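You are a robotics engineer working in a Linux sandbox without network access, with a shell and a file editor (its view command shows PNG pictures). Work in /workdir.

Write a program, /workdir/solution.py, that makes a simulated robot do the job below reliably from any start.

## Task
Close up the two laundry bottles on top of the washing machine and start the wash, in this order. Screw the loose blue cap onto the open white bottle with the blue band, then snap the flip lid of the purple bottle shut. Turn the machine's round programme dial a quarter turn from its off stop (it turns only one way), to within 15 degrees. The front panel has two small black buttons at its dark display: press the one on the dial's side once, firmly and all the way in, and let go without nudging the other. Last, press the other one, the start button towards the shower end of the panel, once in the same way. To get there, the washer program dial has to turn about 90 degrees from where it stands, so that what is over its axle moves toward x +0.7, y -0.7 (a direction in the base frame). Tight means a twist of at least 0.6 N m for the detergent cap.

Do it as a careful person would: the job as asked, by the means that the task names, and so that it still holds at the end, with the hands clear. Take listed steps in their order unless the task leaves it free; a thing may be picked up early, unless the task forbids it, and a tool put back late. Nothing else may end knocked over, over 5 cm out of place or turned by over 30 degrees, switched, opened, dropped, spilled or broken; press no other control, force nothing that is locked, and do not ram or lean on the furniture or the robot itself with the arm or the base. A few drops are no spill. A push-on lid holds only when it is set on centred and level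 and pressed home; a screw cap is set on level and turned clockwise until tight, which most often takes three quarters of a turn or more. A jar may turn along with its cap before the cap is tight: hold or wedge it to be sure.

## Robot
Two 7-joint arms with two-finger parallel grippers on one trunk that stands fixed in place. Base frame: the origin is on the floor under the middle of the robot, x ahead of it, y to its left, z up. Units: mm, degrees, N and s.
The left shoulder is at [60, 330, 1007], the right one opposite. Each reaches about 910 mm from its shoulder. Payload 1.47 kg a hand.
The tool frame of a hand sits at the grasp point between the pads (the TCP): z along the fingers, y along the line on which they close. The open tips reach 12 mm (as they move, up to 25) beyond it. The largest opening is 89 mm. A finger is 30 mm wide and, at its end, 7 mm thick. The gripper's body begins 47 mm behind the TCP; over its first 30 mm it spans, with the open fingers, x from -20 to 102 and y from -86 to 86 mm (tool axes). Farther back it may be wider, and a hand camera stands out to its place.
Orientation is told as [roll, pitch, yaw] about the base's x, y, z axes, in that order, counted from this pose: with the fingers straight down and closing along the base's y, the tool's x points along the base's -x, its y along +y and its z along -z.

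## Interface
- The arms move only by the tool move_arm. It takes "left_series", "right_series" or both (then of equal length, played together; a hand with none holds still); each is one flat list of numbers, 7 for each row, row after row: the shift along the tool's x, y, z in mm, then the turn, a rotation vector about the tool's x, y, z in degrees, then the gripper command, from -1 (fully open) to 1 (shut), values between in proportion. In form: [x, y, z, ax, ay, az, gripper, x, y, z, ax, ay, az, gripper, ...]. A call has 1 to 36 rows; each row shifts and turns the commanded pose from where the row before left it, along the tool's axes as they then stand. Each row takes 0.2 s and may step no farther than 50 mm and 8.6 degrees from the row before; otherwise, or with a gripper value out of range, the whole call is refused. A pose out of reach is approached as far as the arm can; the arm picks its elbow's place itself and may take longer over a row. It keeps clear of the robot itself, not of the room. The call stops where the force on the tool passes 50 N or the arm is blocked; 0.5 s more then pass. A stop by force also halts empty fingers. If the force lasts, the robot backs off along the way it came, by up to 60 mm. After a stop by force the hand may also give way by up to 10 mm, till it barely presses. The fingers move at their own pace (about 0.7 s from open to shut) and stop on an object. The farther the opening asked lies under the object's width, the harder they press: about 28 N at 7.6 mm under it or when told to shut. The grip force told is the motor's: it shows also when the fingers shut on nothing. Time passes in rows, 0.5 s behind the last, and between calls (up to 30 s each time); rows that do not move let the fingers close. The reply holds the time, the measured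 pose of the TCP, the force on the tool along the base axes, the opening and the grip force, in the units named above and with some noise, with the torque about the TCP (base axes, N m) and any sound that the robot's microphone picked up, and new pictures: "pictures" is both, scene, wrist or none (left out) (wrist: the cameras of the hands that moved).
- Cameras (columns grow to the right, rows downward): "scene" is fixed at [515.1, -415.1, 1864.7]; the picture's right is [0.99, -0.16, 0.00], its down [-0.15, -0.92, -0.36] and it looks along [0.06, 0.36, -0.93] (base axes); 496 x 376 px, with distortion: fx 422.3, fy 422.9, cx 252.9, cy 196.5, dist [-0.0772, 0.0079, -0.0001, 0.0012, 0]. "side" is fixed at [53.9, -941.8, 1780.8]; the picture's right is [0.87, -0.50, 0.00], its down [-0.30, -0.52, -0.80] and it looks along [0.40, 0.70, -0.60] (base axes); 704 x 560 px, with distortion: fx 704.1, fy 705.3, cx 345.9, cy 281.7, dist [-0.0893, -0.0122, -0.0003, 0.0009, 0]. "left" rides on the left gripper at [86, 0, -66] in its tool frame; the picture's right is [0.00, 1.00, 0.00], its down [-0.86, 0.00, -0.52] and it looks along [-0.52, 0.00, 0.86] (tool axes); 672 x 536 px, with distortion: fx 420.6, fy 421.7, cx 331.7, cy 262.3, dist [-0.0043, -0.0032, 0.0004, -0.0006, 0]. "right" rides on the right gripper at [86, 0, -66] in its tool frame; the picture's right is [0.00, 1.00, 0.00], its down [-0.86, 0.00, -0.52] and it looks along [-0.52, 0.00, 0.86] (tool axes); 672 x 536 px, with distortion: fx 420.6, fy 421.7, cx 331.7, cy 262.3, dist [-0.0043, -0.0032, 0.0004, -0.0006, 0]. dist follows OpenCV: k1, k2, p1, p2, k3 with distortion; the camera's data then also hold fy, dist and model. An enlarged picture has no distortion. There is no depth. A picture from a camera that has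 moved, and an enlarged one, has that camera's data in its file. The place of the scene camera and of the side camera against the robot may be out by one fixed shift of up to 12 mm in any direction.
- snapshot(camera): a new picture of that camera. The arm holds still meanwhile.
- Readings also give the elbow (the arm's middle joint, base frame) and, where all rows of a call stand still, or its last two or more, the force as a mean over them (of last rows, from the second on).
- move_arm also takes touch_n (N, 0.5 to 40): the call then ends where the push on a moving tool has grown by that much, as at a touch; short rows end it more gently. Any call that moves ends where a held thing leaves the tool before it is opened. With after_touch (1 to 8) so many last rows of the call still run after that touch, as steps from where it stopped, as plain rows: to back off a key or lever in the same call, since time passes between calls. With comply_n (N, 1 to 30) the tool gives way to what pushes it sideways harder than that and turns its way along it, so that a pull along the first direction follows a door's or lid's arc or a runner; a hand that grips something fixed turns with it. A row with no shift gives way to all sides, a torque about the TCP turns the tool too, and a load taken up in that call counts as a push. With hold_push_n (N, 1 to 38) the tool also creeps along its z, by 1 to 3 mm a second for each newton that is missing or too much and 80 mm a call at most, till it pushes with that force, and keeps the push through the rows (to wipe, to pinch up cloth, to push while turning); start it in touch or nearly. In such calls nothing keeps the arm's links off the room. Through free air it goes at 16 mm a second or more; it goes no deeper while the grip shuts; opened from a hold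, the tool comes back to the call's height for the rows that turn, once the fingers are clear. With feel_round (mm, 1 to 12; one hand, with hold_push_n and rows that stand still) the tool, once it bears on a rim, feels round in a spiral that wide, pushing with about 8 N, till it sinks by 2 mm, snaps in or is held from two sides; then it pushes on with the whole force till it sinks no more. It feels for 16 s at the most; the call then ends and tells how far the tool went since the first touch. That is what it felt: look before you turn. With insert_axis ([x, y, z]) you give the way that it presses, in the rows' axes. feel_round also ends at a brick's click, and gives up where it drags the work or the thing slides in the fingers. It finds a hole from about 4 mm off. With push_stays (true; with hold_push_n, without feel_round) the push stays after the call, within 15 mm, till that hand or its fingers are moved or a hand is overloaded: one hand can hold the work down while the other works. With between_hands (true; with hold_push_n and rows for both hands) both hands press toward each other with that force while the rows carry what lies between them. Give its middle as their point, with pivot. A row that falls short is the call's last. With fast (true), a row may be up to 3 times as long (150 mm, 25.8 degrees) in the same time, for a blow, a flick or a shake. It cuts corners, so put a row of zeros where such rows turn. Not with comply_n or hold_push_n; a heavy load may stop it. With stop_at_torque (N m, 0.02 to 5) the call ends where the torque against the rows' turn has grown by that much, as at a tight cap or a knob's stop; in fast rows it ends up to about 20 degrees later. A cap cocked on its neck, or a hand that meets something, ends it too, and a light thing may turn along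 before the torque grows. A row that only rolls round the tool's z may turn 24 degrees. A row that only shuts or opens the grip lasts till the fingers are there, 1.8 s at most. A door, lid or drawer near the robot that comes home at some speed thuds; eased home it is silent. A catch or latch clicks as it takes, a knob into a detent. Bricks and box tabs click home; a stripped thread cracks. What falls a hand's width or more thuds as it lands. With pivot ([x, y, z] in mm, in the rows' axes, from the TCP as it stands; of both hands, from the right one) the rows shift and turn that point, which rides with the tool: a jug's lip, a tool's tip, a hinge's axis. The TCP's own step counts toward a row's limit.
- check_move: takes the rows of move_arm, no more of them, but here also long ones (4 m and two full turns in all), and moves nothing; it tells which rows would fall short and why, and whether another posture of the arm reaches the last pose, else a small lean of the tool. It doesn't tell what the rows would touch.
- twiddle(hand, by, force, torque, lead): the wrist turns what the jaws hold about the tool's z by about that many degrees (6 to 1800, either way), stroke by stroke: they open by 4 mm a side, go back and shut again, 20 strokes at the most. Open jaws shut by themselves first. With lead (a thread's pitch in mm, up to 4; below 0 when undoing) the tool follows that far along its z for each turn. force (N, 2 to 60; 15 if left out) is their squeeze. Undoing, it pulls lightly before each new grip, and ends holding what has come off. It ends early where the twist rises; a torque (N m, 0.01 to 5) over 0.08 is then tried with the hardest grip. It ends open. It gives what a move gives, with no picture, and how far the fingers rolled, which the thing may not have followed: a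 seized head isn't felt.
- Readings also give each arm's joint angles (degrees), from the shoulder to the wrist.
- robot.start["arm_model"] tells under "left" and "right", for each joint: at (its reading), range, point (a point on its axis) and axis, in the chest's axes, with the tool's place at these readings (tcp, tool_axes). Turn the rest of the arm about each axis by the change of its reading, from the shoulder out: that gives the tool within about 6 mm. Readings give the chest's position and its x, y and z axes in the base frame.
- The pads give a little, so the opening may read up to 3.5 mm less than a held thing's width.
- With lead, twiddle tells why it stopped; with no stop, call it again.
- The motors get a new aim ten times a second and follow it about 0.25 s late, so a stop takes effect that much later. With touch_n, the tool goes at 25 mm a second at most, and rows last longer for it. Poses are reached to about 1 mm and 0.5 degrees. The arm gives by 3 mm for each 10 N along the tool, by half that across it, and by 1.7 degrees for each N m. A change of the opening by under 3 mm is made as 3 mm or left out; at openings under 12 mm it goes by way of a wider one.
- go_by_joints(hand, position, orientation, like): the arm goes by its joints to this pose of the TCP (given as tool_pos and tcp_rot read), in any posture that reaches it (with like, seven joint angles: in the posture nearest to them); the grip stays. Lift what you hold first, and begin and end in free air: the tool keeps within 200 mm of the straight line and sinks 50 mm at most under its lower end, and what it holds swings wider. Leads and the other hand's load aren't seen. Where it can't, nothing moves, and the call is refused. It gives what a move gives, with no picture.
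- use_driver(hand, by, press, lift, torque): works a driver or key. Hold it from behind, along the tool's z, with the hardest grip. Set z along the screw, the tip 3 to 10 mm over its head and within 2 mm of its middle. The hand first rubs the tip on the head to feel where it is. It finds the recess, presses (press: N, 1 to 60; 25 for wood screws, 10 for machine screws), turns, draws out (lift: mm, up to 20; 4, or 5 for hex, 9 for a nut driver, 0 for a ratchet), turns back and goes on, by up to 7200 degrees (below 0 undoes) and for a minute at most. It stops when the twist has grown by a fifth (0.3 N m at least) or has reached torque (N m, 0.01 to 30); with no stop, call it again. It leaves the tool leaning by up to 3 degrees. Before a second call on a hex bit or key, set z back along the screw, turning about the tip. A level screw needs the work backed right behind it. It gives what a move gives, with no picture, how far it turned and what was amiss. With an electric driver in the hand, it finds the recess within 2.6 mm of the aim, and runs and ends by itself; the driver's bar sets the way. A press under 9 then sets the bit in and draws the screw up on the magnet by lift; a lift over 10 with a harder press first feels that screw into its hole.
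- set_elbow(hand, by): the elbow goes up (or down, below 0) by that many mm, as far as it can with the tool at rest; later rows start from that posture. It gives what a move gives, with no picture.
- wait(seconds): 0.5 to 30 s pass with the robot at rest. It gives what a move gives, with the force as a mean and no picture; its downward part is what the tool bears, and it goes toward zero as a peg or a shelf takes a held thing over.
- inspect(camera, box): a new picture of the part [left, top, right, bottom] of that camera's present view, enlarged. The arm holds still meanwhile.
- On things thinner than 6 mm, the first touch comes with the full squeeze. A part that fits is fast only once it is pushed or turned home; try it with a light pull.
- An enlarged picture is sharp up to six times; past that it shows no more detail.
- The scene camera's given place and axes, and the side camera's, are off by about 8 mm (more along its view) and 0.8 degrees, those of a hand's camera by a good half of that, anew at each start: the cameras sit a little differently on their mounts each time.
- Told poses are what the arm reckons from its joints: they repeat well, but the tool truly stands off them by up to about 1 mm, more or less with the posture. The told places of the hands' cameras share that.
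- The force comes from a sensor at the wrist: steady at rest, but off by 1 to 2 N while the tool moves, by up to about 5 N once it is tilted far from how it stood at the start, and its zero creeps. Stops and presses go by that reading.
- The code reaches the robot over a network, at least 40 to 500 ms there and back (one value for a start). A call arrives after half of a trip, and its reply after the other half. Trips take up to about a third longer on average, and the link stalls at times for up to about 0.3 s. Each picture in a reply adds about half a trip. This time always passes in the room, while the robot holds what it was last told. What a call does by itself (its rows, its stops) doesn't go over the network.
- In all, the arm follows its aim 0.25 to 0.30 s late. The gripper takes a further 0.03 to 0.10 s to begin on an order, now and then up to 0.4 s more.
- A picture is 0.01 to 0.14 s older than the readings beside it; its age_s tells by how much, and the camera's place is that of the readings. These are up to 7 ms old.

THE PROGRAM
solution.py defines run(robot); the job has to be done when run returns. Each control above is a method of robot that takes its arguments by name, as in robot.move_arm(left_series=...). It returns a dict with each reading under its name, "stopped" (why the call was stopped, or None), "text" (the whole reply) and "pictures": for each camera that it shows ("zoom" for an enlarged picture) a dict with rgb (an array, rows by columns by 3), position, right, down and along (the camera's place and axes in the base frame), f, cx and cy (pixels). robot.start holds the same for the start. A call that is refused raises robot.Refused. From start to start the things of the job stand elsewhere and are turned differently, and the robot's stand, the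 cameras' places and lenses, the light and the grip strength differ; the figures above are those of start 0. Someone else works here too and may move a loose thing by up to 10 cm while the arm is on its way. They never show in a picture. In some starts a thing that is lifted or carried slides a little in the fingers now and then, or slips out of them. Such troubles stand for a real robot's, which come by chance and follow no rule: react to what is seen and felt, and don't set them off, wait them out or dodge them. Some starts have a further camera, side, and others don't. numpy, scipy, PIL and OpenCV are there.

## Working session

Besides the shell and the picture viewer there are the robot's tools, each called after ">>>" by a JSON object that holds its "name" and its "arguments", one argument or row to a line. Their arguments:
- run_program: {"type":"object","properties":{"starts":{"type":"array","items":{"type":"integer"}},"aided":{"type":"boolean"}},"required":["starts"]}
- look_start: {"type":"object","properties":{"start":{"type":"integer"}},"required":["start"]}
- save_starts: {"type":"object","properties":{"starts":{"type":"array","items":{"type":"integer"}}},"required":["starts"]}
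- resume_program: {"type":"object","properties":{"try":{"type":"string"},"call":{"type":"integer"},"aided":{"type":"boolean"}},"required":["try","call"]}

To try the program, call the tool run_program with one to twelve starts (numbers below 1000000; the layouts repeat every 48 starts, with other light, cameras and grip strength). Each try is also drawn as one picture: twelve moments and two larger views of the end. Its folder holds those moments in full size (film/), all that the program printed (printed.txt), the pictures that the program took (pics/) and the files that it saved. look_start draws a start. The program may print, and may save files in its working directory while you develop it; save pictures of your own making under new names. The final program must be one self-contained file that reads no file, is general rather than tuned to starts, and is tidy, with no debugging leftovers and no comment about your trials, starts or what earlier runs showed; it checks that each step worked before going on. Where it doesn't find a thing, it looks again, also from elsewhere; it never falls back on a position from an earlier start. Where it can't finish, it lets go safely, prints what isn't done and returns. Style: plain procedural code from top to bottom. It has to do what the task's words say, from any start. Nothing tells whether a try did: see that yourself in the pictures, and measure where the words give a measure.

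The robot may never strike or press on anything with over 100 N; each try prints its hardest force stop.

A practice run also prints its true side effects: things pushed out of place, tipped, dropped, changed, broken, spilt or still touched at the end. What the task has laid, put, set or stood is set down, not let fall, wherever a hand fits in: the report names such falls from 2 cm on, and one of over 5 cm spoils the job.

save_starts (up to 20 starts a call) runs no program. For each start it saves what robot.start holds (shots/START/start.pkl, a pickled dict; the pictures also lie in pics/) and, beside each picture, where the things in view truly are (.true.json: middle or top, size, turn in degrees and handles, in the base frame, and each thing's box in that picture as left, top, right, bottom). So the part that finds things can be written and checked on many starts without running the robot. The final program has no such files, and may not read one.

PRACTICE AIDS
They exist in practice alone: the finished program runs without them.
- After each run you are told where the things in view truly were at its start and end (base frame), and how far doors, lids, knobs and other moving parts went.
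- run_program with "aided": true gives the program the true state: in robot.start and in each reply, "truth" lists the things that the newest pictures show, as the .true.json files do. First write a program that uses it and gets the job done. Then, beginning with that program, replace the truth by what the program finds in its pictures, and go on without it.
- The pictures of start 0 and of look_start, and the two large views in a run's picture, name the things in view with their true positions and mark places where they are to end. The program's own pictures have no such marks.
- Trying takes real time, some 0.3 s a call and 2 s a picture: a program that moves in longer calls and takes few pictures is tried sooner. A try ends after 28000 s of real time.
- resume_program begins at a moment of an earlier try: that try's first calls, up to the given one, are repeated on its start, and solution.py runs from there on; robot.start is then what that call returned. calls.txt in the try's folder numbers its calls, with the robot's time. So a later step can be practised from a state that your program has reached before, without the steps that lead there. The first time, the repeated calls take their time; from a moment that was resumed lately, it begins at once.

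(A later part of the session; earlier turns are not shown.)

```bash
cd /workdir; cat > summ.py <<'E'
import pickle, json, glob, os, numpy as np
for s in sorted(int(x) for x in os.listdir('shots')):
    d=pickle.load(open(f'shots/{s}/start.pkl','rb'))
    th={}
    for f in glob.glob(f'shots/{s}/pics/*.true.json'):
        for t in json.load(open(f))['things']: th[t['name']]=t
    print('==',s,list(d['pictures']),d['left_tool_pos'],d['right_tool_pos'],d['chest position'],d['chest axes'][0], 'scene',d['pictures']['scene']['position'],d['pictures']['scene']['rgb'].shape, d['pictures']['left']['rgb'].shape,d['pictures']['left']['f'])
    for n,t in th.items():
        print('   ',n,{k:v for k,v in t.items() if k not in('name','box','moves','handles','tilt')})
E
python3 summ.py | head -170
```

```text
== 0 ['scene', 'right', 'left', 'side'] [459.3, 54.1, 1229.8] [334.6, -203.3, 1229.6] [-0.0, 0.1, 1007.1] [1.0, 0.0002, 0.0] scene [ 515.1 -415.1 1864.7] (376, 496, 3) (536, 672, 3) 420.6
    detergent bottle {'centre': [537.0, 81.0, 945.0], 'size': [80.0, 80.0, 190.0], 'yaw': -37.0, 'foot_top_z': [850.0, 1040.0]}
    wool wash flip lid {'centre': [843.0, -62.0, 1098.0], 'axis': [-0.71, 0.71, 0.0], 'pivot': [834.0, -71.0, 1083.0], 'now': 120.0, 'shut_open': [0.0, 150.0]}
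    washer program dial {'centre': [625.0, -149.0, 783.0], 'axis': [0.71, 0.71, 0.0], 'pivot': [637.0, -136.0, 783.0], 'now': 0.0, 'shut_open': [0.0, 310.0]}
    washer temperature button {'centre': [731.0, -233.0, 758.0], 'axis': [0.71, 0.71, 0.0], 'now': -0.0, 'shut_open': [0.0, 3.0]}
    washer start button {'centre': [811.0, -313.0, 758.0], 'axis': [0.71, 0.71, 0.0], 'now': -0.0, 'shut_open': [0.0, 3.0]}
    detergent cap {'centre': [672.0, -35.0, 861.0], 'size': [43.0, 42.0, 22.0], 'yaw': -135.0, 'foot_top_z': [850.0, 872.0]}
    toilet roll {'centre': [856.0, 247.0, 1172.0], 'size': [111.0, 96.0, 98.0], 'yaw': -72.0, 'foot_top_z': [1123.0, 1221.0]}
== 1 ['scene', 'right', 'left', 'side'] [379.3, 96.9, 1229.9] [250.7, -200.0, 1306.2] [-0.1, 0.1, 1007.0] [1.0, 0.0002, 0.0] scene [ 710.2 -413.  2211.4] (376, 496, 3) (536, 672, 3) 420.6
    detergent bottle {'centre': [617.0, 168.0, 945.0], 'size': [80.0, 80.0, 190.0], 'yaw': -83.0, 'foot_top_z': [850.0, 1040.0]}
    wool wash flip lid {'centre': [772.0, -62.0, 1098.0], 'axis': [-0.71, 0.71, 0.0], 'pivot': [763.0, -71.0, 1083.0], 'now': 120.0, 'shut_open': [0.0, 150.0]}
    washer program dial {'centre': [554.0, -149.0, 783.0], 'axis': [0.71, 0.71, 0.0], 'pivot': [566.0, -136.0, 783.0], 'now': 0.0, 'shut_open': [0.0, 310.0]}
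    washer temperature button {'centre': [660.0, -233.0, 758.0], 'axis': [0.71, 0.71, 0.0], 'now': -0.0, 'shut_open': [0.0, 3.0]}
    washer start button {'centre': [740.0, -313.0, 758.0], 'axis': [0.71, 0.71, 0.0], 'now': -0.0, 'shut_open': [0.0, 3.0]}
    toilet roll {'centre': [786.0, 247.0, 1172.0], 'size': [111.0, 96.0, 98.0], 'yaw': -72.0, 'foot_top_z': [1123.0, 1221.0]}
    detergent cap {'centre': [601.0, -35.0, 861.0], 'size': [43.0, 42.0, 22.0], 'yaw': -135.0, 'foot_top_z': [850.0, 872.0]}
== 2 ['scene', 'right', 'left', 'side'] [377.9, 102.9, 1229.3] [313.9, -234.5, 1268.8] [-0.0, -0.2, 1007.0] [1.0, 0.0002, 0.0] scene [ 276.9 -221.7 1884.2] (376, 496, 3) (536, 672, 3) 420.6
    detergent bottle {'centre': [559.0, 207.0, 945.0], 'size': [80.0, 80.0, 190.0], 'yaw': -170.0, 'foot_top_z': [850.0, 1040.0]}
    wool wash flip lid {'centre': [808.0, -27.0, 1098.0], 'axis': [-0.71, 0.71, 0.0], 'pivot': [798.0, -36.0, 1083.0], 'now': 120.0, 'shut_open': [0.0, 150.0]}
    washer program dial {'centre': [589.0, -113.0, 783.0], 'axis': [0.71, 0.71, 0.0], 'pivot': [602.0, -101.0, 783.0], 'now': 0.0, 'shut_open': [0.0, 310.0]}
    washer temperature button {'centre': [696.0, -198.0, 758.0], 'axis': [0.71, 0.71, 0.0], 'now': -0.0, 'shut_open': [0.0, 3.0]}
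    washer start button {'centre': [776.0, -278.0, 758.0], 'axis': [0.71, 0.71, 0.0], 'now': -0.0, 'shut_open': [0.0, 3.0]}
== 3 ['scene', 'right', 'left', 'side'] [408.1, 527.9, 1229.7] [296.4, -256.2, 1229.5] [0.1, 0.0, 1007.1] [1.0, 0.0002, 0.0] scene [ 295.8 -176.5 1993.4] (376, 496, 3) (536, 672, 3) 420.6
    detergent bottle {'centre': [767.0, 72.0, 945.0], 'size': [80.0, 80.0, 190.0], 'yaw': 108.0, 'foot_top_z': [850.0, 1040.0]}
    wool wash flip lid {'centre': [772.0, -62.0, 1098.0], 'axis': [-0.71, 0.71, 0.0], 'pivot': [763.0, -71.0, 1083.0], 'now': 120.0, 'shut_open': [0.0, 150.0]}
    washer program dial {'centre': [554.0, -149.0, 783.0], 'axis': [0.71, 0.71, 0.0], 'pivot': [566.0, -136.0, 783.0], 'now': 0.0, 'shut_open': [0.0, 310.0]}
    washer temperature button {'centre': [660.0, -233.0, 758.0], 'axis': [0.71, 0.71, 0.0], 'now': -0.0, 'shut_open': [0.0, 3.0]}
    washer start button {'centre': [740.0, -313.0, 758.0], 'axis': [0.71, 0.71, 0.0], 'now': -0.0, 'shut_open': [0.0, 3.0]}
== 4 ['scene', 'right', 'left', 'side'] [387.4, 58.7, 1229.6] [327.9, -214.1, 1262.4] [-0.0, -0.1, 1007.0] [1.0, 0.0, 0.0] scene [ 638.8 -200.1 1884. ] (376, 496, 3) (536, 672, 3) 420.6
    detergent bottle {'centre': [635.0, 85.0, 945.0], 'size': [80.0, 80.0, 190.0], 'yaw': 100.0, 'foot_top_z': [850.0, 1040.0]}
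    wool wash flip lid {'centre': [772.0, -62.0, 1098.0], 'axis': [-0.71, 0.71, 0.0], 'pivot': [763.0, -71.0, 1083.0], 'now': 120.0, 'shut_open': [0.0, 150.0]}
    washer program dial {'centre': [554.0, -149.0, 783.0], 'axis': [0.71, 0.71, 0.0], 'pivot': [566.0, -136.0, 783.0], 'now': 0.0, 'shut_open': [0.0, 310.0]}
    washer temperature button {'centre': [660.0, -233.0, 758.0], 'axis': [0.71, 0.71, 0.0], 'now': -0.0, 'shut_open': [0.0, 3.0]}
    washer start button {'centre': [740.0, -313.0, 758.0], 'axis': [0.71, 0.71, 0.0], 'now': -0.0, 'shut_open': [0.0, 3.0]}
    detergent cap {'centre': [601.0, -35.0, 861.0], 'size': [43.0, 42.0, 22.0], 'yaw': -135.0, 'foot_top_z': [850.0, 872.0]}
    toilet roll {'centre': [786.0, 247.0, 1172.0], 'size': [111.0, 96.0, 98.0], 'yaw': -72.0, 'foot_top_z': [1123.0, 1221.0]}
== 5 ['scene', 'right', 'left', 'side'] [378.4, 100.2, 1229.5] [329.2, -212.3, 1229.3] [-0.0, 0.0, 1007.2] [1.0, 0.0002, 0.0] scene [ 700.9 -170.  1889.8] (376, 496, 3) (536, 672, 3) 420.6
    detergent bottle {'centre': [643.0, 221.0, 945.0], 'size': [80.0, 80.0, 190.0], 'yaw': -164.0, 'foot_top_z': [850.0, 1040.0]}
    wool wash flip lid {'centre': [843.0, 9.0, 1098.0], 'axis': [-0.71, 0.71, 0.0], 'pivot': [834.0, -1.0, 1083.0], 'now': 120.0, 'shut_open': [0.0, 150.0]}
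    washer program dial {'centre': [625.0, -78.0, 783.0], 'axis': [0.71, 0.71, 0.0], 'pivot': [637.0, -66.0, 783.0], 'now': 0.0, 'shut_open': [0.0, 310.0]}
    washer temperature button {'centre': [731.0, -162.0, 758.0], 'axis': [0.71, 0.71, 0.0], 'now': -0.0, 'shut_open': [0.0, 3.0]}
    washer start button {'centre': [811.0, -242.0, 758.0], 'axis': [0.71, 0.71, 0.0], 'now': -0.0, 'shut_open': [0.0, 3.0]}
== 6 ['scene', 'right', 'left', 'side'] [378.0, 102.1, 1229.2] [270.6, -170.5, 1324.6] [0.1, -0.0, 1007.1] [1.0, 0.0002, 0.0] scene [ 742.2 -245.6 1868.1] (376, 496, 3) (536, 672, 3) 420.6
    detergent bottle {'centre': [637.0, 176.0, 945.0], 'size': [80.0, 80.0, 190.0], 'yaw': 130.0, 'foot_top_z': [850.0, 1040.0]}
    wool wash flip lid {'centre': [808.0, -27.0, 1098.0], 'axis': [-0.71, 0.71, 0.0], 'pivot': [798.0, -36.0, 1083.0], 'now': 120.0, 'shut_open': [0.0, 150.0]}
    washer program dial {'centre': [589.0, -113.0, 783.0], 'axis': [0.71, 0.71, 0.0], 'pivot': [602.0, -101.0, 783.0], 'now': 0.0, 'shut_open': [0.0, 310.0]}
    washer temperature button {'centre': [696.0, -198.0, 758.0], 'axis': [0.71, 0.71, 0.0], 'now': -0.0, 'shut_open': [0.0, 3.0]}
    washer start button {'centre': [776.0, -278.0, 758.0], 'axis': [0.71, 0.71, 0.0], 'now': -0.0, 'shut_open': [0.0, 3.0]}
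== 7 ['scene', 'right', 'left', 'side'] [296.6, 504.2, 1266.9] [290.1, -135.5, 1299.8] [0.1, -0.3, 1007.1] [1.0, 0.0, 0.0] scene [ 560.1 -304.5 1937.7] (376, 496, 3) (536, 672, 3) 420.6
    detergent bottle {'centre': [825.0, 155.0, 945.0], 'size': [80.0, 80.0, 190.0], 'yaw': -46.0, 'foot_top_z': [850.0, 1040.0]}
    wool wash flip lid {'centre': [843.0, 9.0, 1098.0], 'axis': [-0.71, 0.71, 0.0], 'pivot': [834.0, -1.0, 1083.0], 'now': 120.0, 'shut_open': [0.0, 150.0]}
    washer program dial {'centre': [625.0, -78.0, 783.0], 'axis': [0.71, 0.71, 0.0], 'pivot': [637.0, -66.0, 783.0], 'now': 0.0, 'shut_open': [0.0, 310.0]}
    washer temperature button {'centre': [731.0, -163.0, 758.0], 'axis': [0.71, 0.71, 0.0], 'now': -0.0, 'shut_open': [0.0, 3.0]}
    washer start button {'centre': [811.0, -243.0, 758.0], 'axis': [0.71, 0.71, 0.0], 'now': -0.0, 'shut_open': [0.0, 3.0]}
== 8 ['scene', 'right', 'left', 'side'] [405.1, 532.1, 1260.6] [334.9, -202.7, 1279.4] [0.0, -0.1, 1006.9] [1.0, 0.0002, 0.0] scene [ 603.7  -69.1 2031.1] (376, 496, 3) (536, 672, 3) 420.6
    detergent bottle {'centre': [890.0, 18.0, 945.0], 'size': [80.0, 80.0, 190.0], 'yaw': 46.0, 'foot_top_z': [850.0, 1040.0]}
    wool wash flip lid {'centre': [843.0, -62.0, 1098.0], 'axis': [-0.71, 0.71, 0.0], 'pivot': [834.0, -71.0, 1083.0], 'now': 120.0, 'shut_open': [0.0, 150.0]}
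    washer program dial {'centre': [625.0, -149.0, 783.0], 'axis': [0.71, 0.71, 0.0], 'pivot': [637.0, -136.0, 783.0], 'now': 0.0, 'shut_open': [0.0, 310.0]}
    washer temperature button {'centre': [731.0, -233.0, 758.0], 'axis': [0.71, 0.71, 0.0], 'now': -0.0, 'shut_open': [0.0, 3.0]}
    washer start button {'centre': [811.0, -313.0, 758.0], 'axis': [0.71, 0.71, 0.0], 'now': -0.0, 'shut_open': [0.0, 3.0]}
    half flush button {'centre': [473.0, 851.0, 1014.0], 'axis': [0.71, 0.71, 0.0], 'now': -0.0, 'shut_open': [0.0, 6.0]}
== 9 ['scene', 'right', 'left', 'side'] [310.6, 78.9, 1284.1] [282.7, -150.0, 1288.2] [0.2, 0.0, 1007.0] [1.0, 0.0, 0.0] scene [ 548.4  -91.  1937. ] (376, 496, 3) (536, 672, 3) 420.6
    detergent bottle {'centre': [604.0, 243.0, 945.0], 'size': [80.0, 80.0, 190.0], 'yaw': 54.0, 'foot_top_z': [850.0, 1040.0]}
    wool wash flip lid {'centre': [808.0, -27.0, 1098.0], 'axis': [-0.71, 0.71, 0.0], 'pivot': [798.0, -36.0, 1083.0], 'now': 120.0, 'shut_open': [0.0, 150.0]}
    washer program dial {'centre': [589.0, -114.0, 783.0], 'axis': [0.71, 0.71, 0.0], 'pivot': [602.0, -101.0, 783.0], 'now': 0.0, 'shut_open': [0.0, 310.0]}
    washer temperature button {'centre': [696.0, -198.0, 758.0], 'axis': [0.71, 0.71, 0.0], 'now': -0.0, 'shut_open': [0.0, 3.0]}
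    washer start button {'centre': [776.0, -278.0, 758.0], 'axis': [0.71, 0.71, 0.0], 'now': -0.0, 'shut_open': [0.0, 3.0]}
== 10 ['scene', 'right', 'left', 'side'] [461.7, 33.4, 1229.0] [312.6, -235.9, 1252.2] [-0.0, -0.0, 1007.1] [1.0, 0.0002, 0.0] scene [ 778.3 -447.4 2176.8] (376, 496, 3) (536, 672, 3) 420.6
    detergent bottle {'centre': [655.0, 116.0, 945.0], 'size': [80.0, 80.0, 190.0], 'yaw': 105.0, 'foot_top_z': [850.0, 1040.0]}
    wool wash flip lid {'centre': [772.0, -62.0, 1098.0], 'axis': [-0.71, 0.71, 0.0], 'pivot': [763.0, -71.0, 1083.0], 'now': 120.0, 'shut_open': [0.0, 150.0]}
    washer program dial {'centre': [554.0, -149.0, 783.0], 'axis': [0.71, 0.71, 0.0], 'pivot': [566.0, -136.0, 783.0], 'now': 0.0, 'shut_open': [0.0, 310.0]}
    washer temperature button {'centre': [660.0, -233.0, 758.0], 'axis': [0.71, 0.71, 0.0], 'now': -0.0, 'shut_open': [0.0, 3.0]}
    washer start button {'centre': [740.0, -313.0, 758.0], 'axis': [0.71, 0.71, 0.0], 'now': -0.0, 'shut_open': [0.0, 3.0]}
    toilet roll {'centre': [889.0, 153.0, 1172.0], 'size': [111.0, 96.0, 98.0], 'yaw': -25.0, 'foot_top_z': [1123.0, 1221.0]}
    detergent cap {'centre': [601.0, -35.0, 861.0], 'size': [43.0, 42.0, 22.0], 'yaw': -135.0, 'foot_top_z': [850.0, 872.0]}
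    wool wash {'centre': [750.0, -85.0, 966.0], 'size': [94.0, 58.0, 233.0], 'yaw': -45.0, 'foot_top_z': [850.0, 1083.0]}
== 11 ['scene', 'right', 'left', 'side'] [461.3, 39.6, 1230.0] [265.7, -179.2, 1306.3] [-0.1, 0.0, 1007.1] [1.0, 0.0, 0.0] scene [ 644.6 -316.8 1907.8] (376, 496, 3) (536, 672, 3) 420.6
    detergent bottle {'centre': [516.0, 102.0, 945.0], 'size': [80.0, 80.0, 190.0], 'yaw': -30.0, 'foot_top_z': [850.0, 1040.0]}
    wool wash flip lid {'centre': [808.0, -97.0, 1098.0], 'axis': [-0.71, 0.71, 0.0], 'pivot': [798.0, -107.0, 1083.0], 'now': 120.0, 'shut_open': [0.0, 150.0]}
    washer program dial {'centre': [589.0, -184.0, 783.0], 'axis': [0.71, 0.71, 0.0], 'pivot': [602.0, -172.0, 783.0], 'now': 0.0, 'shut_open': [0.0, 310.0]}
    washer temperature button {'centre': [696.0, -269.0, 758.0], 'axis': [0.71, 0.71, 0.0], 'now': -0.0, 'shut_open': [0.0, 3.0]}
    washer start button {'centre': [776.0, -349.0, 758.0], 'axis': [0.71, 0.71, 0.0], 'now': -0.0, 'shut_open': [0.0, 3.0]}
    toilet roll {'centre': [827.0, 205.0, 1027.0], 'size': [111.0, 96.0, 98.0], 'yaw': -41.0, 'foot_top_z': [978.0, 1076.0]}
    detergent cap {'centre': [636.0, -71.0, 861.0], 'size': [43.0, 42.0, 22.0], 'yaw': -135.0, 'foot_top_z': [850.0, 872.0]}
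== 12 ['scene', 'right', 'left', 'side'] [460.0, 46.8, 1229.7] [255.3, -192.9, 1313.5] [0.1, 0.0, 1007.1] [1.0, 0.0, 0.0] scene [ 756.3 -299.2 1925.2] (376, 496, 3) (536, 672, 3) 420.6
    detergent bottle {'centre': [810.0, 115.0, 945.0], 'size': [80.0, 80.0, 190.0], 'yaw': -45.0, 'foot_top_z': [850.0, 1040.0]}
    wool wash flip lid {'centre': [843.0, -62.0, 1098.0], 'axis': [-0.71, 0.71, 0.0], 'pivot': [834.0, -71.0, 1083.0], 'now': 120.0, 'shut_open': [0.0, 150.0]}
    washer program dial {'centre': [625.0, -149.0, 783.0], 'axis': [0.71, 0.71, 0.0], 'pivot': [637.0, -136.0, 783.0], 'now': 0.0, 'shut_open': [0.0, 310.0]}
    washer temperature button {'centre': [731.0, -233.0, 758.0], 'axis': [0.71, 0.71, 0.0], 'now': -0.0, 'shut_open': [0.0, 3.0]}
    washer start button {'centre': [811.0, -313.0, 758.0], 'axis': [0.71, 0.71, 0.0], 'now': -0.0, 'shut_open': [0.0, 3.0]}
    detergent cap {'centre': [672.0, -35.0, 861.0], 'size': [43.0, 42.0, 22.0], 'yaw': -135.0, 'foot_top_z': [850.0, 872.0]}
    toilet roll {'centre': [856.0, 247.0, 1172.0], 'size': [111.0, 96.0, 98.0], 'yaw': -72.0, 'foot_top_z': [1123.0, 1221.0]}
== 13 ['scene', 'right', 'left', 'side'] [462.7, 2.3, 1228.8] [284.6, -269.2, 1289.6] [0.1, 0.1, 1007.0] [1.0, 0.0, 0.0] scene [ 435.4 -320.  1857.6] (376, 496, 3) (536, 672, 3) 420.6
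    detergent bottle {'centre': [669.0, -11.0, 945.0], 'size': [80.0, 80.0, 190.0], 'yaw': 48.0, 'foot_top_z': [850.0, 1040.0]}
    wool wash flip lid {'centre': [737.0, -97.0, 1098.0], 'axis': [-0.71, 0.71, 0.0], 'pivot': [728.0, -107.0, 1083.0], 'now': 120.0, 'shut_open': [0.0, 150.0]}
    washer program dial {'centre': [519.0, -184.0, 783.0], 'axis': [0.71, 0.71, 0.0], 'pivot': [531.0, -172.0, 783.0], 'now': 0.0, 'shut_open': [0.0, 310.0]}
    washer temperature button {'centre': [625.0, -269.0, 758.0], 'axis': [0.71, 0.71, 0.0], 'now': -0.0, 'shut_open': [0.0, 3.0]}
    washer start button {'centre': [705.0, -349.0, 758.0], 'axis': [0.71, 0.71, 0.0], 'now': -0.0, 'shut_open': [0.0, 3.0]}
    toilet roll {'centre': [844.0, 128.0, 1027.0], 'size': [111.0, 96.0, 98.0], 'yaw': 53.0, 'foot_top_z': [978.0, 1076.0]}
    detergent cap {'centre': [566.0, -71.0, 861.0], 'size': [43.0, 42.0, 22.0], 'yaw': -135.0, 'foot_top_z': [850.0, 872.0]}
    wool wash {'centre': [714.0, -120.0, 966.0], 'size': [94.0, 58.0, 233.0], 'yaw': -45.0, 'foot_top_z': [850.0, 1083.0]}
== 14 ['scene', 'right', 'left', 'side'] [462.4, 29.8, 1228.7] [301.9, -249.6, 1229.8] [0.0, 0.1, 1007.1] [1.0, 0.0002, 0.0] scene [ 461.2 -296.8 1898.5] (376, 496, 3) (536, 672, 3) 420.6
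    detergent bottle {'centre': [504.0, 40.0, 945.0], 'size': [80.0, 80.0, 190.0], 'yaw': 19.0, 'foot_top_z': [850.0, 1040.0]}
    wool wash flip lid {'centre': [737.0, -97.0, 1098.0], 'axis': [-0.71, 0.71, 0.0], 'pivot': [728.0, -107.0, 1083.0], 'now': 120.0, 'shut_open': [0.0, 150.0]}
    washer program dial {'centre': [519.0, -184.0, 783.0], 'axis': [0.71, 0.71, 0.0], 'pivot': [531.0, -172.0, 783.0], 'now': 0.0, 'shut_open': [0.0, 310.0]}
    washer temperature button {'centre': [625.0, -269.0, 758.0], 'axis': [0.71, 0.71, 0.0], 'now': -0.0, 'shut_open': [0.0, 3.0]}
    washer start button {'centre': [705.0, -348.0, 758.0], 'axis': [0.71, 0.71, 0.0], 'now': -0.0, 'shut_open': [0.0, 3.0]}
    toilet roll {'centre': [844.0, 128.0, 1027.0], 'size': [111.0, 96.0, 98.0], 'yaw': 53.0, 'foot_top_z': [978.0, 1076.0]}
    detergent cap {'centre': [566.0, -71.0, 861.0], 'size': [43.0, 42.0, 22.0], 'yaw': -135.0, 'foot_top_z': [850.0, 872.0]}
    wool wash {'centre': [714.0, -120.0, 966.0], 'size': [94.0, 58.0, 233.0], 'yaw': -45.0, 'foot_top_z': [850.0, 1083.0]}
    left tall cabinet door {'centre': [667.0, 184.0, 1586.0], 'axis': [0.0, 0.0, -1.0], 'pivot': [547.0, 294.0, 1273.0], 'now': 0.0, 'shut_open': [0.0, 105.0]}
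== 15 ['scene', 'right', 'left', 'side'] [405.6, 532.7, 1229.5] [263.5, -182.5, 1305.2] [-0.0, -0.2, 1007.0] [1.0, 0.0, 0.0] scene [ 350.5 -363.9 1958.3] (376, 496, 3) (536, 672, 3) 420.6
    detergent bottle {'centre': [701.0, 66.0, 945.0], 'size': [80.0, 80.0, 190.0], 'yaw': 39.0, 'foot_top_z': [850.0, 1040.0]}
    wool wash flip lid {'centre': [843.0, -62.0, 1098.0], 'axis': [-0.71, 0.71, 0.0], 'pivot': [834.0, -71.0, 1083.0], 'now': 120.0, 'shut_open': [0.0, 150.0]}
    washer program dial {'centre': [625.0, -149.0, 783.0], 'axis': [0.71, 0.71, 0.0], 'pivot': [637.0, -136.0, 783.0], 'now': 0.0, 'shut_open': [0.0, 310.0]}
    washer temperature button {'centre': [731.0, -233.0, 758.0], 'axis': [0.71, 0.71, 0.0], 'now': -0.0, 'shut_open': [0.0, 3.0]}
    washer start button {'centre': [811.0, -313.0, 758.0], 'axis': [0.71, 0.71, 0.0], 'now': -0.0, 'shut_open': [0.0, 3.0]}
    half flush button {'centre': [473.0, 850.0, 1014.0], 'axis': [0.71, 0.71, 0.0], 'now': -0.0, 'shut_open': [0.0, 6.0]}
== 16 ['scene', 'right', 'left', 'side'] [380.0, 91.4, 1229.2] [359.3, -154.7, 1259.3] [0.1, 0.0, 1007.2] [1.0, 0.0, 0.0] scene [ 418.7  187.1 1892.5] (376, 496, 3) (536, 672, 3) 420.6
    detergent bottle {'centre': [648.0, 262.0, 945.0], 'size': [80.0, 80.0, 190.0], 'yaw': 4.0, 'foot_top_z': [850.0, 1040.0]}
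    wool wash flip lid {'centre': [843.0, 9.0, 1098.0], 'axis': [-0.71, 0.71, 0.0], 'pivot': [834.0, -1.0, 1083.0], 'now': 120.0, 'shut_open': [0.0, 150.0]}
    washer program dial {'centre': [625.0, -78.0, 783.0], 'axis': [0.71, 0.71, 0.0], 'pivot': [637.0, -66.0, 783.0], 'now': 0.0, 'shut_open': [0.0, 310.0]}
    washer temperature button {'centre': [731.0, -163.0, 758.0], 'axis': [0.71, 0.71, 0.0], 'now': -0.0, 'shut_open': [0.0, 3.0]}
    washer start button {'centre': [811.0, -243.0, 758.0], 'axis': [0.71, 0.71, 0.0], 'now': -0.0, 'shut_open': [0.0, 3.0]}
== 17 ['scene', 'right', 'left', 'side'] [312.7, 68.5, 1249.2] [323.5, -220.5, 1229.3] [0.1, -0.0, 1007.1] [1.0, 0.0002, 0.0] scene [ 474.2   55.2 1889.6] (376, 496, 3) (536, 672, 3) 420.6
    detergent bottle {'centre': [575.0, 108.0, 945.0], 'size': [80.0, 80.0, 190.0], 'yaw': 101.0, 'foot_top_z': [850.0, 1040.0]}
    wool wash flip lid {'centre': [808.0, -27.0, 1098.0], 'axis': [-0.71, 0.71, 0.0], 'pivot': [798.0, -36.0, 1083.0], 'now': 120.0, 'shut_open': [0.0, 150.0]}
    washer program dial {'centre': [589.0, -113.0, 783.0], 'axis': [0.71, 0.71, 0.0], 'pivot': [602.0, -101.0, 783.0], 'now': 0.0, 'shut_open': [0.0, 310.0]}
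    washer temperature button {'centre': [696.0, -198.0, 758.0], 'axis': [0.71, 0.71, 0.0], 'now': -0.0, 'shut_open': [0.0, 3.0]}
    washer start button {'centre': [776.0, -278.0, 758.0], 'axis': [0.71, 0.71, 0.0], 'now': -0.0, 'shut_open': [0.0, 3.0]}
== 18 ['scene', 'right', 'left', 'side'] [403.4, 536.2, 1271.9] [304.3, -246.3, 1252.7] [-0.0, 0.1, 1006.8] [1.0, 0.0002, 0.0] scene [ 308.4   87.9 2040.3] (376, 496, 3) (536, 672, 3) 420.6
    detergent bottle {'centre': [795.0, 89.0, 945.0], 'size': [80.0, 80.0, 190.0], 'yaw': 38.0, 'foot_top_z': [850.0, 1040.0]}
    wool wash flip lid {'centre': [843.0, -62.0, 1098.0], 'axis': [-0.71, 0.71, 0.0], 'pivot': [834.0, -71.0, 1083.0], 'now': 120.0, 'shut_open': [0.0, 150.0]}
    washer program dial {'centre': [625.0, -149.0, 783.0], 'axis': [0.71, 0.71, 0.0], 'pivot': [637.0, -136.0, 783.0], 'now': 0.0, 'shut_open': [0.0, 310.0]}
    washer temperature button {'centre': [731.0, -233.0, 758.0], 'axis': [0.71, 0.71, 0.0], 'now': -0.0, 'shut_open': [0.0, 3.0]}
    washer start button {'centre': [811.0, -313.0, 758.0], 'axis': [0.71, 0.71, 0.0], 'now': -0.0, 'shut_open': [0.0, 3.0]}
    half flush button {'centre': [473.0, 851.0, 1014.0], 'axis': [0.71, 0.71, 0.0], 'now': -0.0, 'shut_open': [0.0, 6.0]}
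== 19 ['scene', 'right', 'left', 'side'] [297.3, 503.4, 1279.7] [321.6, -223.7, 1229.2] [-0.0, -0.0, 1007.0] [1.0, 0.0002, 0.0] scene [ 3.0660e+02 -5.0000e-01  1.9954e+03] (376, 496, 3) (536, 672, 3) 420.6
    detergent bottle {'centre': [756.0, 134.0, 945.0], 'size': [80.0, 80.0, 190.0], 'yaw': -168.0, 'foot_top_z': [850.0, 1040.0]}
    wool wash flip lid {'centre': [843.0, 9.0, 1098.0], 'axis': [-0.71, 0.71, 0.0], 'pivot': [834.0, -1.0, 1083.0], 'now': 120.0, 'shut_open': [0.0, 150.0]}
    washer program dial {'centre': [625.0, -78.0, 783.0], 'axis': [0.71, 0.71, 0.0], 'pivot': [637.0, -66.0, 783.0], 'now': 0.0, 'shut_open': [0.0, 310.0]}
    washer temperature button {'centre': [731.0, -162.0, 758.0], 'axis': [0.71, 0.71, 0.0], 'now': -0.0, 'shut_open': [0.0, 3.0]}
    washer start button {'centre': [811.0, -242.0, 758.0], 'axis': [0.71, 0.71, 0.0], 'now': -0.0, 'shut_open': [0.0, 3.0]}
== 20 ['scene', 'right', 'left', 'side'] [296.4, 121.9, 1308.8] [279.5, -156.1, 1304.4] [0.1, 0.1, 1007.1] [1.0, 0.0002, 0.0] scene [ 598.9 -346.7 1848.7] (376, 496, 3) (536, 672, 3) 420.6
    detergent bottle {'centre': [702.0, 253.0, 945.0], 'size': [80.0, 80.0, 190.0], 'yaw': -49.0, 'foot_top_z': [850.0, 1040.0]}
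    wool wash flip lid {'centre': [843.0, 9.0, 1098.0], 'axis': [-0.71, 0.71, 0.0], 'pivot': [834.0, -1.0, 1083.0], 'now': 120.0, 'shut_open': [0.0, 150.0]}
    washer program dial {'centre': [625.0, -78.0, 783.0], 'axis': [0.71, 0.71, 0.0], 'pivot': [637.0, -66.0, 783.0], 'now': 0.0, 'shut_open': [0.0, 310.0]}
    washer temperature button {'centre': [731.0, -162.0, 758.0], 'axis': [0.71, 0.71, 0.0], 'now': -0.0, 'shut_open': [0.0, 3.0]}
    washer start button {'centre': [811.0, -242.0, 758.0], 'axis': [0.71, 0.71, 0.0], 'now': -0.0, 'shut_open': [0.0, 3.0]}
== 21 ['scene', 'right', 'left', 'side'] [197.1, 252.5, 1335.9] [319.8, 8.2, 1229.8] [0.1, 0.1, 1007.1] [1.0, -0.0002, 0.0] scene [ 357.8  367.  1912.3] (376, 496, 3) (536, 672, 3) 420.6
    detergent bottle {'centre': [298.0, 409.0, 945.0], 'size': [80.0, 80.0, 190.0], 'yaw': -150.0, 'foot_top_z': [850.0, 1040.0]}
    wool wash flip lid {'centre': [590.0, 552.0, 1098.0], 'axis': [-1.0, 0.0, 0.0], 'pivot': [590.0, 539.0, 1083.0], 'now': 120.0, 'shut_open': [0.0, 150.0]}
    washer program dial {'centre': [497.0, 336.0, 783.0], 'axis': [0.0, 1.0, 0.0], 'pivot': [497.0, 354.0, 783.0], 'now': 0.0, 'shut_open': [0.0, 310.0]}
    washer temperature button {'centre': [632.0, 352.0, 758.0], 'axis': [0.0, 1.0, 0.0], 'now': -0.0, 'shut_open': [0.0, 3.0]}
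    washer start button {'centre': [745.0, 352.0, 758.0], 'axis': [0.0, 1.0, 0.0], 'now': -0.0, 'shut_open': [0.0, 3.0]}
== 22 ['scene', 'right', 'left', 'side'] [219.9, 233.5, 1307.4] [315.2, 57.5, 1228.9] [-0.1, 0.1, 1007.1] [1.0, -0.0002, 0.0] scene [ 647.5  296.5 1927.6] (376, 496, 3) (536, 672, 3) 420.6
    detergent bottle {'centre': [313.0, 589.0, 945.0], 'size': [80.0, 80.0, 190.0], 'yaw': -108.0, 'foot_top_z': [850.0, 1040.0]}
    wool wash flip lid {'centre': [640.0, 502.0, 1098.0], 'axis': [-1.0, 0.0, 0.0], 'pivot': [640.0, 489.0, 1083.0], 'now': 120.0, 'shut_open': [0.0, 150.0]}
    washer program dial {'centre': [547.0, 286.0, 783.0], 'axis': [0.0, 1.0, 0.0], 'pivot': [547.0, 304.0, 783.0], 'now': 0.0, 'shut_open': [0.0, 310.0]}
    washer temperature button {'centre': [682.0, 302.0, 758.0], 'axis': [0.0, 1.0, 0.0], 'now': -0.0, 'shut_open': [0.0, 3.0]}
    washer start button {'centre': [795.0, 302.0, 758.0], 'axis': [0.0, 1.0, 0.0], 'now': -0.0, 'shut_open': [0.0, 3.0]}
== 23 ['scene', 'right', 'left', 'side'] [382.5, 83.7, 1228.7] [313.5, -234.4, 1286.4] [0.0, 0.0, 1006.9] [1.0, 0.0002, 0.0] scene [ 451.1 -226.7 1886.9] (376, 496, 3) (536, 672, 3) 420.6
    detergent bottle {'centre': [655.0, 188.0, 945.0], 'size': [80.0, 80.0, 190.0], 'yaw': -94.0, 'foot_top_z': [850.0, 1040.0]}
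    wool wash flip lid {'centre': [808.0, -27.0, 1098.0], 'axis': [-0.71, 0.71, 0.0], 'pivot': [798.0, -36.0, 1083.0], 'now': 120.0, 'shut_open': [0.0, 150.0]}
    washer program dial {'centre': [589.0, -113.0, 783.0], 'axis': [0.71, 0.71, 0.0], 'pivot': [602.0, -101.0, 783.0], 'now': 0.0, 'shut_open': [0.0, 310.0]}
    washer temperature button {'centre': [696.0, -198.0, 758.0], 'axis': [0.71, 0.71, 0.0], 'now': -0.0, 'shut_open': [0.0, 3.0]}
    washer start button {'centre': [776.0, -278.0, 758.0], 'axis': [0.71, 0.71, 0.0], 'now': -0.0, 'shut_open': [0.0, 3.0]}
== 24 ['scene', 'right', 'left', 'side'] [462.3, 14.7, 1229.1] [280.4, -273.3, 1273.4] [-0.1, 0.0, 1007.0] [1.0, 0.0002, 0.0] scene [ 537.2  -56.  1904.4] (376, 496, 3) (536, 672, 3) 420.6
    detergent bottle {'centre': [564.0, 35.0, 945.0], 'size': [80.0, 80.0, 190.0], 'yaw': 112.0, 'foot_top_z': [850.0, 1040.0]}
    wool wash flip lid {'centre': [808.0, -97.0, 1098.0], 'axis': [-0.71, 0.71, 0.0], 'pivot': [798.0, -107.0, 1083.0], 'now': 120.0, 'shut_open': [0.0, 150.0]}
```

>>> {"name": "save_starts", "arguments": {
  "starts": [36,37,38,39,40,41,42,43,44,45,46,47]
}}

```text
shots/36: start.pkl, pics/000_scene.true.json, pics/000_right.true.json, pics/000_left.true.json, pics/000_side.true.json
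shots/37: start.pkl, pics/000_scene.true.json, pics/000_right.true.json, pics/000_left.true.json, pics/000_side.true.json
shots/38: start.pkl, pics/000_scene.true.json, pics/000_right.true.json, pics/000_left.true.json, pics/000_side.true.json
shots/39: start.pkl, pics/000_scene.true.json, pics/000_right.true.json, pics/000_left.true.json, pics/000_side.true.json
shots/40: start.pkl, pics/000_scene.true.json, pics/000_right.true.json, pics/000_left.true.json, pics/000_side.true.json
shots/41: start.pkl, pics/000_scene.true.json, pics/000_right.true.json, pics/000_left.true.json, pics/000_side.true.json
shots/42: start.pkl, pics/000_scene.true.json, pics/000_right.true.json, pics/000_left.true.json, pics/000_side.true.json
shots/43: start.pkl, pics/000_scene.true.json, pics/000_right.true.json, pics/000_left.true.json, pics/000_side.true.json
shots/44: start.pkl, pics/000_scene.true.json, pics/000_right.true.json, pics/000_left.true.json, pics/000_side.true.json
shots/45: start.pkl, pics/000_scene.true.json, pics/000_right.true.json, pics/000_left.true.json, pics/000_side.true.json
shots/46: start.pkl, pics/000_scene.true.json, pics/000_right.true.json, pics/000_left.true.json, pics/000_side.true.json
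shots/47: start.pkl, pics/000_scene.true.json, pics/000_right.true.json, pics/000_left.true.json, pics/000_side.true.json
```

```bash
cd /workdir; cat > summ.py <<'E'
import pickle, json, glob, os, numpy as np
for s in sorted(int(x) for x in os.listdir('shots')):
    d=pickle.load(open(f'shots/{s}/start.pkl','rb'))
    th={}
    for f in glob.glob(f'shots/{s}/pics/*.true.json'):
        for t in json.load(open(f))['things']: th[t['name']]=t
    dial=th['washer program dial']; P=np.array(dial['pivot']); n=np.array(dial['axis']); n/=np.linalg.norm(n); u=np.array([n[1],-n[0],0])
    def w(p): q=np.array(p)-P; return '(%4.0f,%4.0f)'%(q@u,q@n)
    g=lambda k,f='centre': w(th[k][f]) if k in th else '     -     '
    print('%2d'%s,len(d['pictures']),'ang%4.0f'%np.degrees(np.arctan2(n[1],n[0])),'dial',P[:2].astype(int),'bot',g('detergent bottle'),'cap',g('detergent cap'),'lid',g('wool wash flip lid','pivot'),th.get('wool wash flip lid',{}).get('now'),'L',np.array(d['left_tool_pos']).astype(int),'R',np.array(d['right_tool_pos']).astype(int),'rot',np.abs(d['left_tcp_rot']+d['right_tcp_rot']).max())
E
python3 summ.py
```

```text
 0 4 ang  45 dial [ 637 -136] bot (-224,  83) cap ( -47,  96) lid (  93, 185) 120.0 L [ 459   54 1229] R [ 334 -203 1229] rot 0.1
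 1 4 ang  45 dial [ 566 -136] bot (-179, 251) cap ( -47,  96) lid (  93, 185) 120.0 L [ 379   96 1229] R [ 250 -200 1306] rot 0.1
 2 4 ang  45 dial [ 602 -101] bot (-248, 187) cap      -      lid (  93, 185) 120.0 L [ 377  102 1229] R [ 313 -234 1268] rot 0.1
 3 4 ang  45 dial [ 566 -136] bot (  -5, 289) cap      -      lid (  93, 185) 120.0 L [ 408  527 1229] R [ 296 -256 1229] rot 0.0
 4 4 ang  45 dial [ 566 -136] bot (-107, 205) cap ( -47,  96) lid (  93, 185) 120.0 L [ 387   58 1229] R [ 327 -214 1262] rot 0.2
 5 4 ang  45 dial [637 -66] bot (-199, 207) cap      -      lid (  93, 185) 120.0 L [ 378  100 1229] R [ 329 -212 1229] rot 0.0
 6 4 ang  45 dial [ 602 -101] bot (-171, 221) cap      -      lid (  93, 185) 120.0 L [ 378  102 1229] R [ 270 -170 1324] rot 0.1
 7 4 ang  45 dial [637 -66] bot ( -23, 289) cap      -      lid (  93, 185) 120.0 L [ 296  504 1266] R [ 290 -135 1299] rot 0.1
 8 4 ang  45 dial [ 637 -136] bot (  70, 288) cap      -      lid (  93, 185) 120.0 L [ 405  532 1260] R [ 334 -202 1279] rot 0.1
 9 4 ang  45 dial [ 602 -101] bot (-242, 245) cap      -      lid (  93, 185) 120.0 L [ 310   78 1284] R [ 282 -150 1288] rot 0.1
10 4 ang  45 dial [ 566 -136] bot (-115, 241) cap ( -47,  96) lid (  93, 185) 120.0 L [ 461   33 1229] R [ 312 -235 1252] rot 0.1
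11 4 ang  45 dial [ 602 -172] bot (-255, 133) cap ( -47,  95) lid (  93, 185) 120.0 L [ 461   39 1230] R [ 265 -179 1306] rot 0.2
12 4 ang  45 dial [ 637 -136] bot ( -55, 300) cap ( -47,  96) lid (  93, 185) 120.0 L [ 460   46 1229] R [ 255 -192 1313] rot 0.1
13 4 ang  45 dial [ 531 -172] bot ( -16, 211) cap ( -47,  96) lid (  93, 185) 120.0 L [ 462    2 1228] R [ 284 -269 1289] rot 0.1
14 4 ang  45 dial [ 531 -172] bot (-169, 131) cap ( -47,  96) lid (  93, 185) 120.0 L [ 462   29 1228] R [ 301 -249 1229] rot 0.1
15 4 ang  45 dial [ 637 -136] bot ( -98, 188) cap      -      lid (  93, 185) 120.0 L [ 405  532 1229] R [ 263 -182 1305] rot 0.0
16 4 ang  45 dial [637 -66] bot (-224, 240) cap      -      lid (  93, 185) 120.0 L [ 380   91 1229] R [ 359 -154 1259] rot 0.1
17 4 ang  45 dial [ 602 -101] bot (-167, 129) cap      -      lid (  93, 185) 120.0 L [ 312   68 1249] R [ 323 -220 1229] rot 0.1
18 4 ang  45 dial [ 637 -136] bot ( -47, 271) cap      -      lid (  93, 185) 120.0 L [ 403  536 1271] R [ 304 -246 1252] rot 0.1
19 4 ang  45 dial [637 -66] bot ( -57, 226) cap      -      lid (  93, 185) 120.0 L [ 297  503 1279] R [ 321 -223 1229] rot 0.3
20 4 ang  45 dial [637 -66] bot (-180, 272) cap      -      lid (  93, 185) 120.0 L [ 296  121 1308] R [ 279 -156 1304] rot 0.1
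21 4 ang  90 dial [497 354] bot (-199,  55) cap      -      lid (  93, 185) 120.0 L [ 197  252 1335] R [ 319    8 1229] rot 0.2
22 4 ang  90 dial [547 304] bot (-234, 285) cap      -      lid (  93, 185) 120.0 L [ 219  233 1307] R [ 315   57 1228] rot 0.1
23 4 ang  45 dial [ 602 -101] bot (-167, 242) cap      -      lid (  93, 185) 120.0 L [ 382   83 1228] R [ 313 -234 1286] rot 0.1
24 4 ang  45 dial [ 602 -172] bot (-173, 120) cap ( -47,  95) lid (  93, 185) 120.0 L [ 462   14 1229] R [ 280 -273 1273] rot 0.1
25 4 ang  90 dial [497 304] bot (-248, 120) cap      -      lid (  93, 185) 120.0 L [ 259  383 1284] R [ 319   22 1229] rot 0.0
26 4 ang  45 dial [ 602 -101] bot ( -95, 211) cap      -      lid (  93, 185) 120.0 L [ 395  547 1229] R [ 326 -215 1229] rot 0.0
27 4 ang  45 dial [ 531 -172] bot (-240, 291) cap ( -47,  96) lid (  93, 185) 120.0 L [ 459   51 1229] R [ 329 -211 1282] rot 0.4
28 4 ang  45 dial [ 602 -101] bot ( -65, 264) cap      -      lid (  93, 185) 120.0 L [ 394  550 1229] R [ 320 -224 1260] rot 0.0
29 4 ang  45 dial [ 602 -101] bot ( -24, 238) cap      -      lid (  93, 185) 120.0 L [ 397  546 1229] R [ 274 -164 1319] rot 0.0
30 4 ang  45 dial [ 566 -136] bot (-235, 269) cap      -      lid (  93, 185) 120.0 L [ 402  537 1229] R [ 299 -253 1282] rot 0.2
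31 4 ang  90 dial [497 354] bot (-146,  83) cap      -      lid (  93, 185) 120.0 L [ 264  380 1272] R [ 318   34 1229] rot 0.1
32 4 ang  90 dial [497 304] bot (-216, 251) cap      -      lid (  93, 185) 120.0 L [ 247  303 1309] R [ 316   45 1281] rot 0.0
33 4 ang  90 dial [497 304] bot (-193, 164) cap      -      lid (  93, 185) 120.0 L [ 174  268 1334] R [ 313   63 1229] rot 0.2
34 4 ang  45 dial [ 602 -172] bot (-238,  57) cap ( -47,  95) lid (  93, 185) 120.0 L [ 459   54 1229] R [ 320 -224 1282] rot 0.1
35 4 ang  45 dial [ 531 -172] bot (-264, 175) cap      -      lid (  93, 185) 120.0 L [ 314   63 1229] R [ 307 -242 1286] rot 0.0
36 4 ang  45 dial [ 566 -136] bot (-103, 268) cap ( -47,  96) lid (  93, 185) 120.0 L [ 380   92 1229] R [ 330 -209 1261] rot 0.1
37 4 ang  45 dial [ 566 -207] bot (-104, 194) cap      -      lid (  93, 185) 120.0 L [ 387   55 1229] R [ 287 -265 1304] rot 0.1
38 4 ang  45 dial [ 531 -172] bot (-249, 102) cap ( -47,  96) lid (  93, 185) 120.0 L [ 463    6 1229] R [ 224 -229 1335] rot 0.1
39 4 ang  45 dial [ 531 -172] bot (-245, 117) cap ( -47,  96) lid (  93, 185) 120.0 L [ 460   37 1229] R [ 229 -223 1315] rot 0.1
40 4 ang  90 dial [547 304] bot (-107, 235) cap      -      lid (  93, 185) 120.0 L [ 181  264 1328] R [ 319   28 1250] rot 0.1
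41 4 ang  45 dial [ 602 -101] bot (-229, 284) cap      -      lid (  93, 185) 120.0 L [ 300  498 1268] R [ 281 -153 1295] rot 0.1
42 4 ang  45 dial [ 566 -136] bot (-168, 124) cap      -      lid (  93, 185) 120.0 L [ 316   49 1287] R [ 265 -177 1304] rot 0.2
43 4 ang  45 dial [ 531 -172] bot (-136, 250) cap ( -47,  96) lid (  93, 185) 120.0 L [ 459   55 1229] R [ 230 -222 1310] rot 0.1
44 4 ang  45 dial [637 -66] bot (-181, 195) cap      -      lid (  93, 185) 120.0 L [ 366  137 1229] R [ 271 -170 1294] rot 0.1
45 4 ang  90 dial [547 304] bot (  61, 275) cap      -      lid (  93, 185) 120.0 L [ 152  609 1304] R [ 319   23 1228] rot 0.1
46 4 ang  45 dial [ 566 -136] bot ( -92, 246) cap      -      lid (  93, 185) 120.0 L [ 311   75 1251] R [ 303 -247 1270] rot 0.1
47 4 ang  45 dial [ 602 -172] bot (  -6, 286) cap ( -47,  95) lid (  93, 185) 120.0 L [ 459   53 1229] R [ 303 -247 1276] rot 0.1
```

```bash
cd /workdir; cat > mont.py <<'E'
import sys, cv2, numpy as np
def mont(files,out,cols=3,scale=1.0,labels=None):
    ims=[cv2.imread(f) if isinstance(f,str) else f for f in files]
    h=max(i.shape[0] for i in ims); w=max(i.shape[1] for i in ims)
    rows=(len(ims)+cols-1)//cols
    M=np.zeros((rows*h,cols*w,3),np.uint8)
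    for k,i in enumerate(ims):
        r,c=divmod(k,cols); M[r*h:r*h+i.shape[0],c*w:c*w+i.shape[1]]=i
        if labels: cv2.putText(M,str(labels[k]),(c*w+5,r*h+22),0,0.7,(0,255,255),2)
    if scale!=1: M=cv2.resize(M,None,fx=scale,fy=scale,interpolation=cv2.INTER_AREA if scale<1 else cv2.INTER_CUBIC)
    cv2.imwrite(out,M)
if __name__=='__main__':
    cam=sys.argv[1]; ss=sys.argv[2:]
    mont([f'shots/{s}/pics/000_{cam}.png' for s in ss],'/tmp/m.png',cols=3,labels=ss)
E
python3 mont.py scene 2 3 5 7 8 21 22 25 45; cp /tmp/m.png /tmp/m1.png; python3 mont.py side 2 3 8 21 22 45
```

```text
(no output)
```

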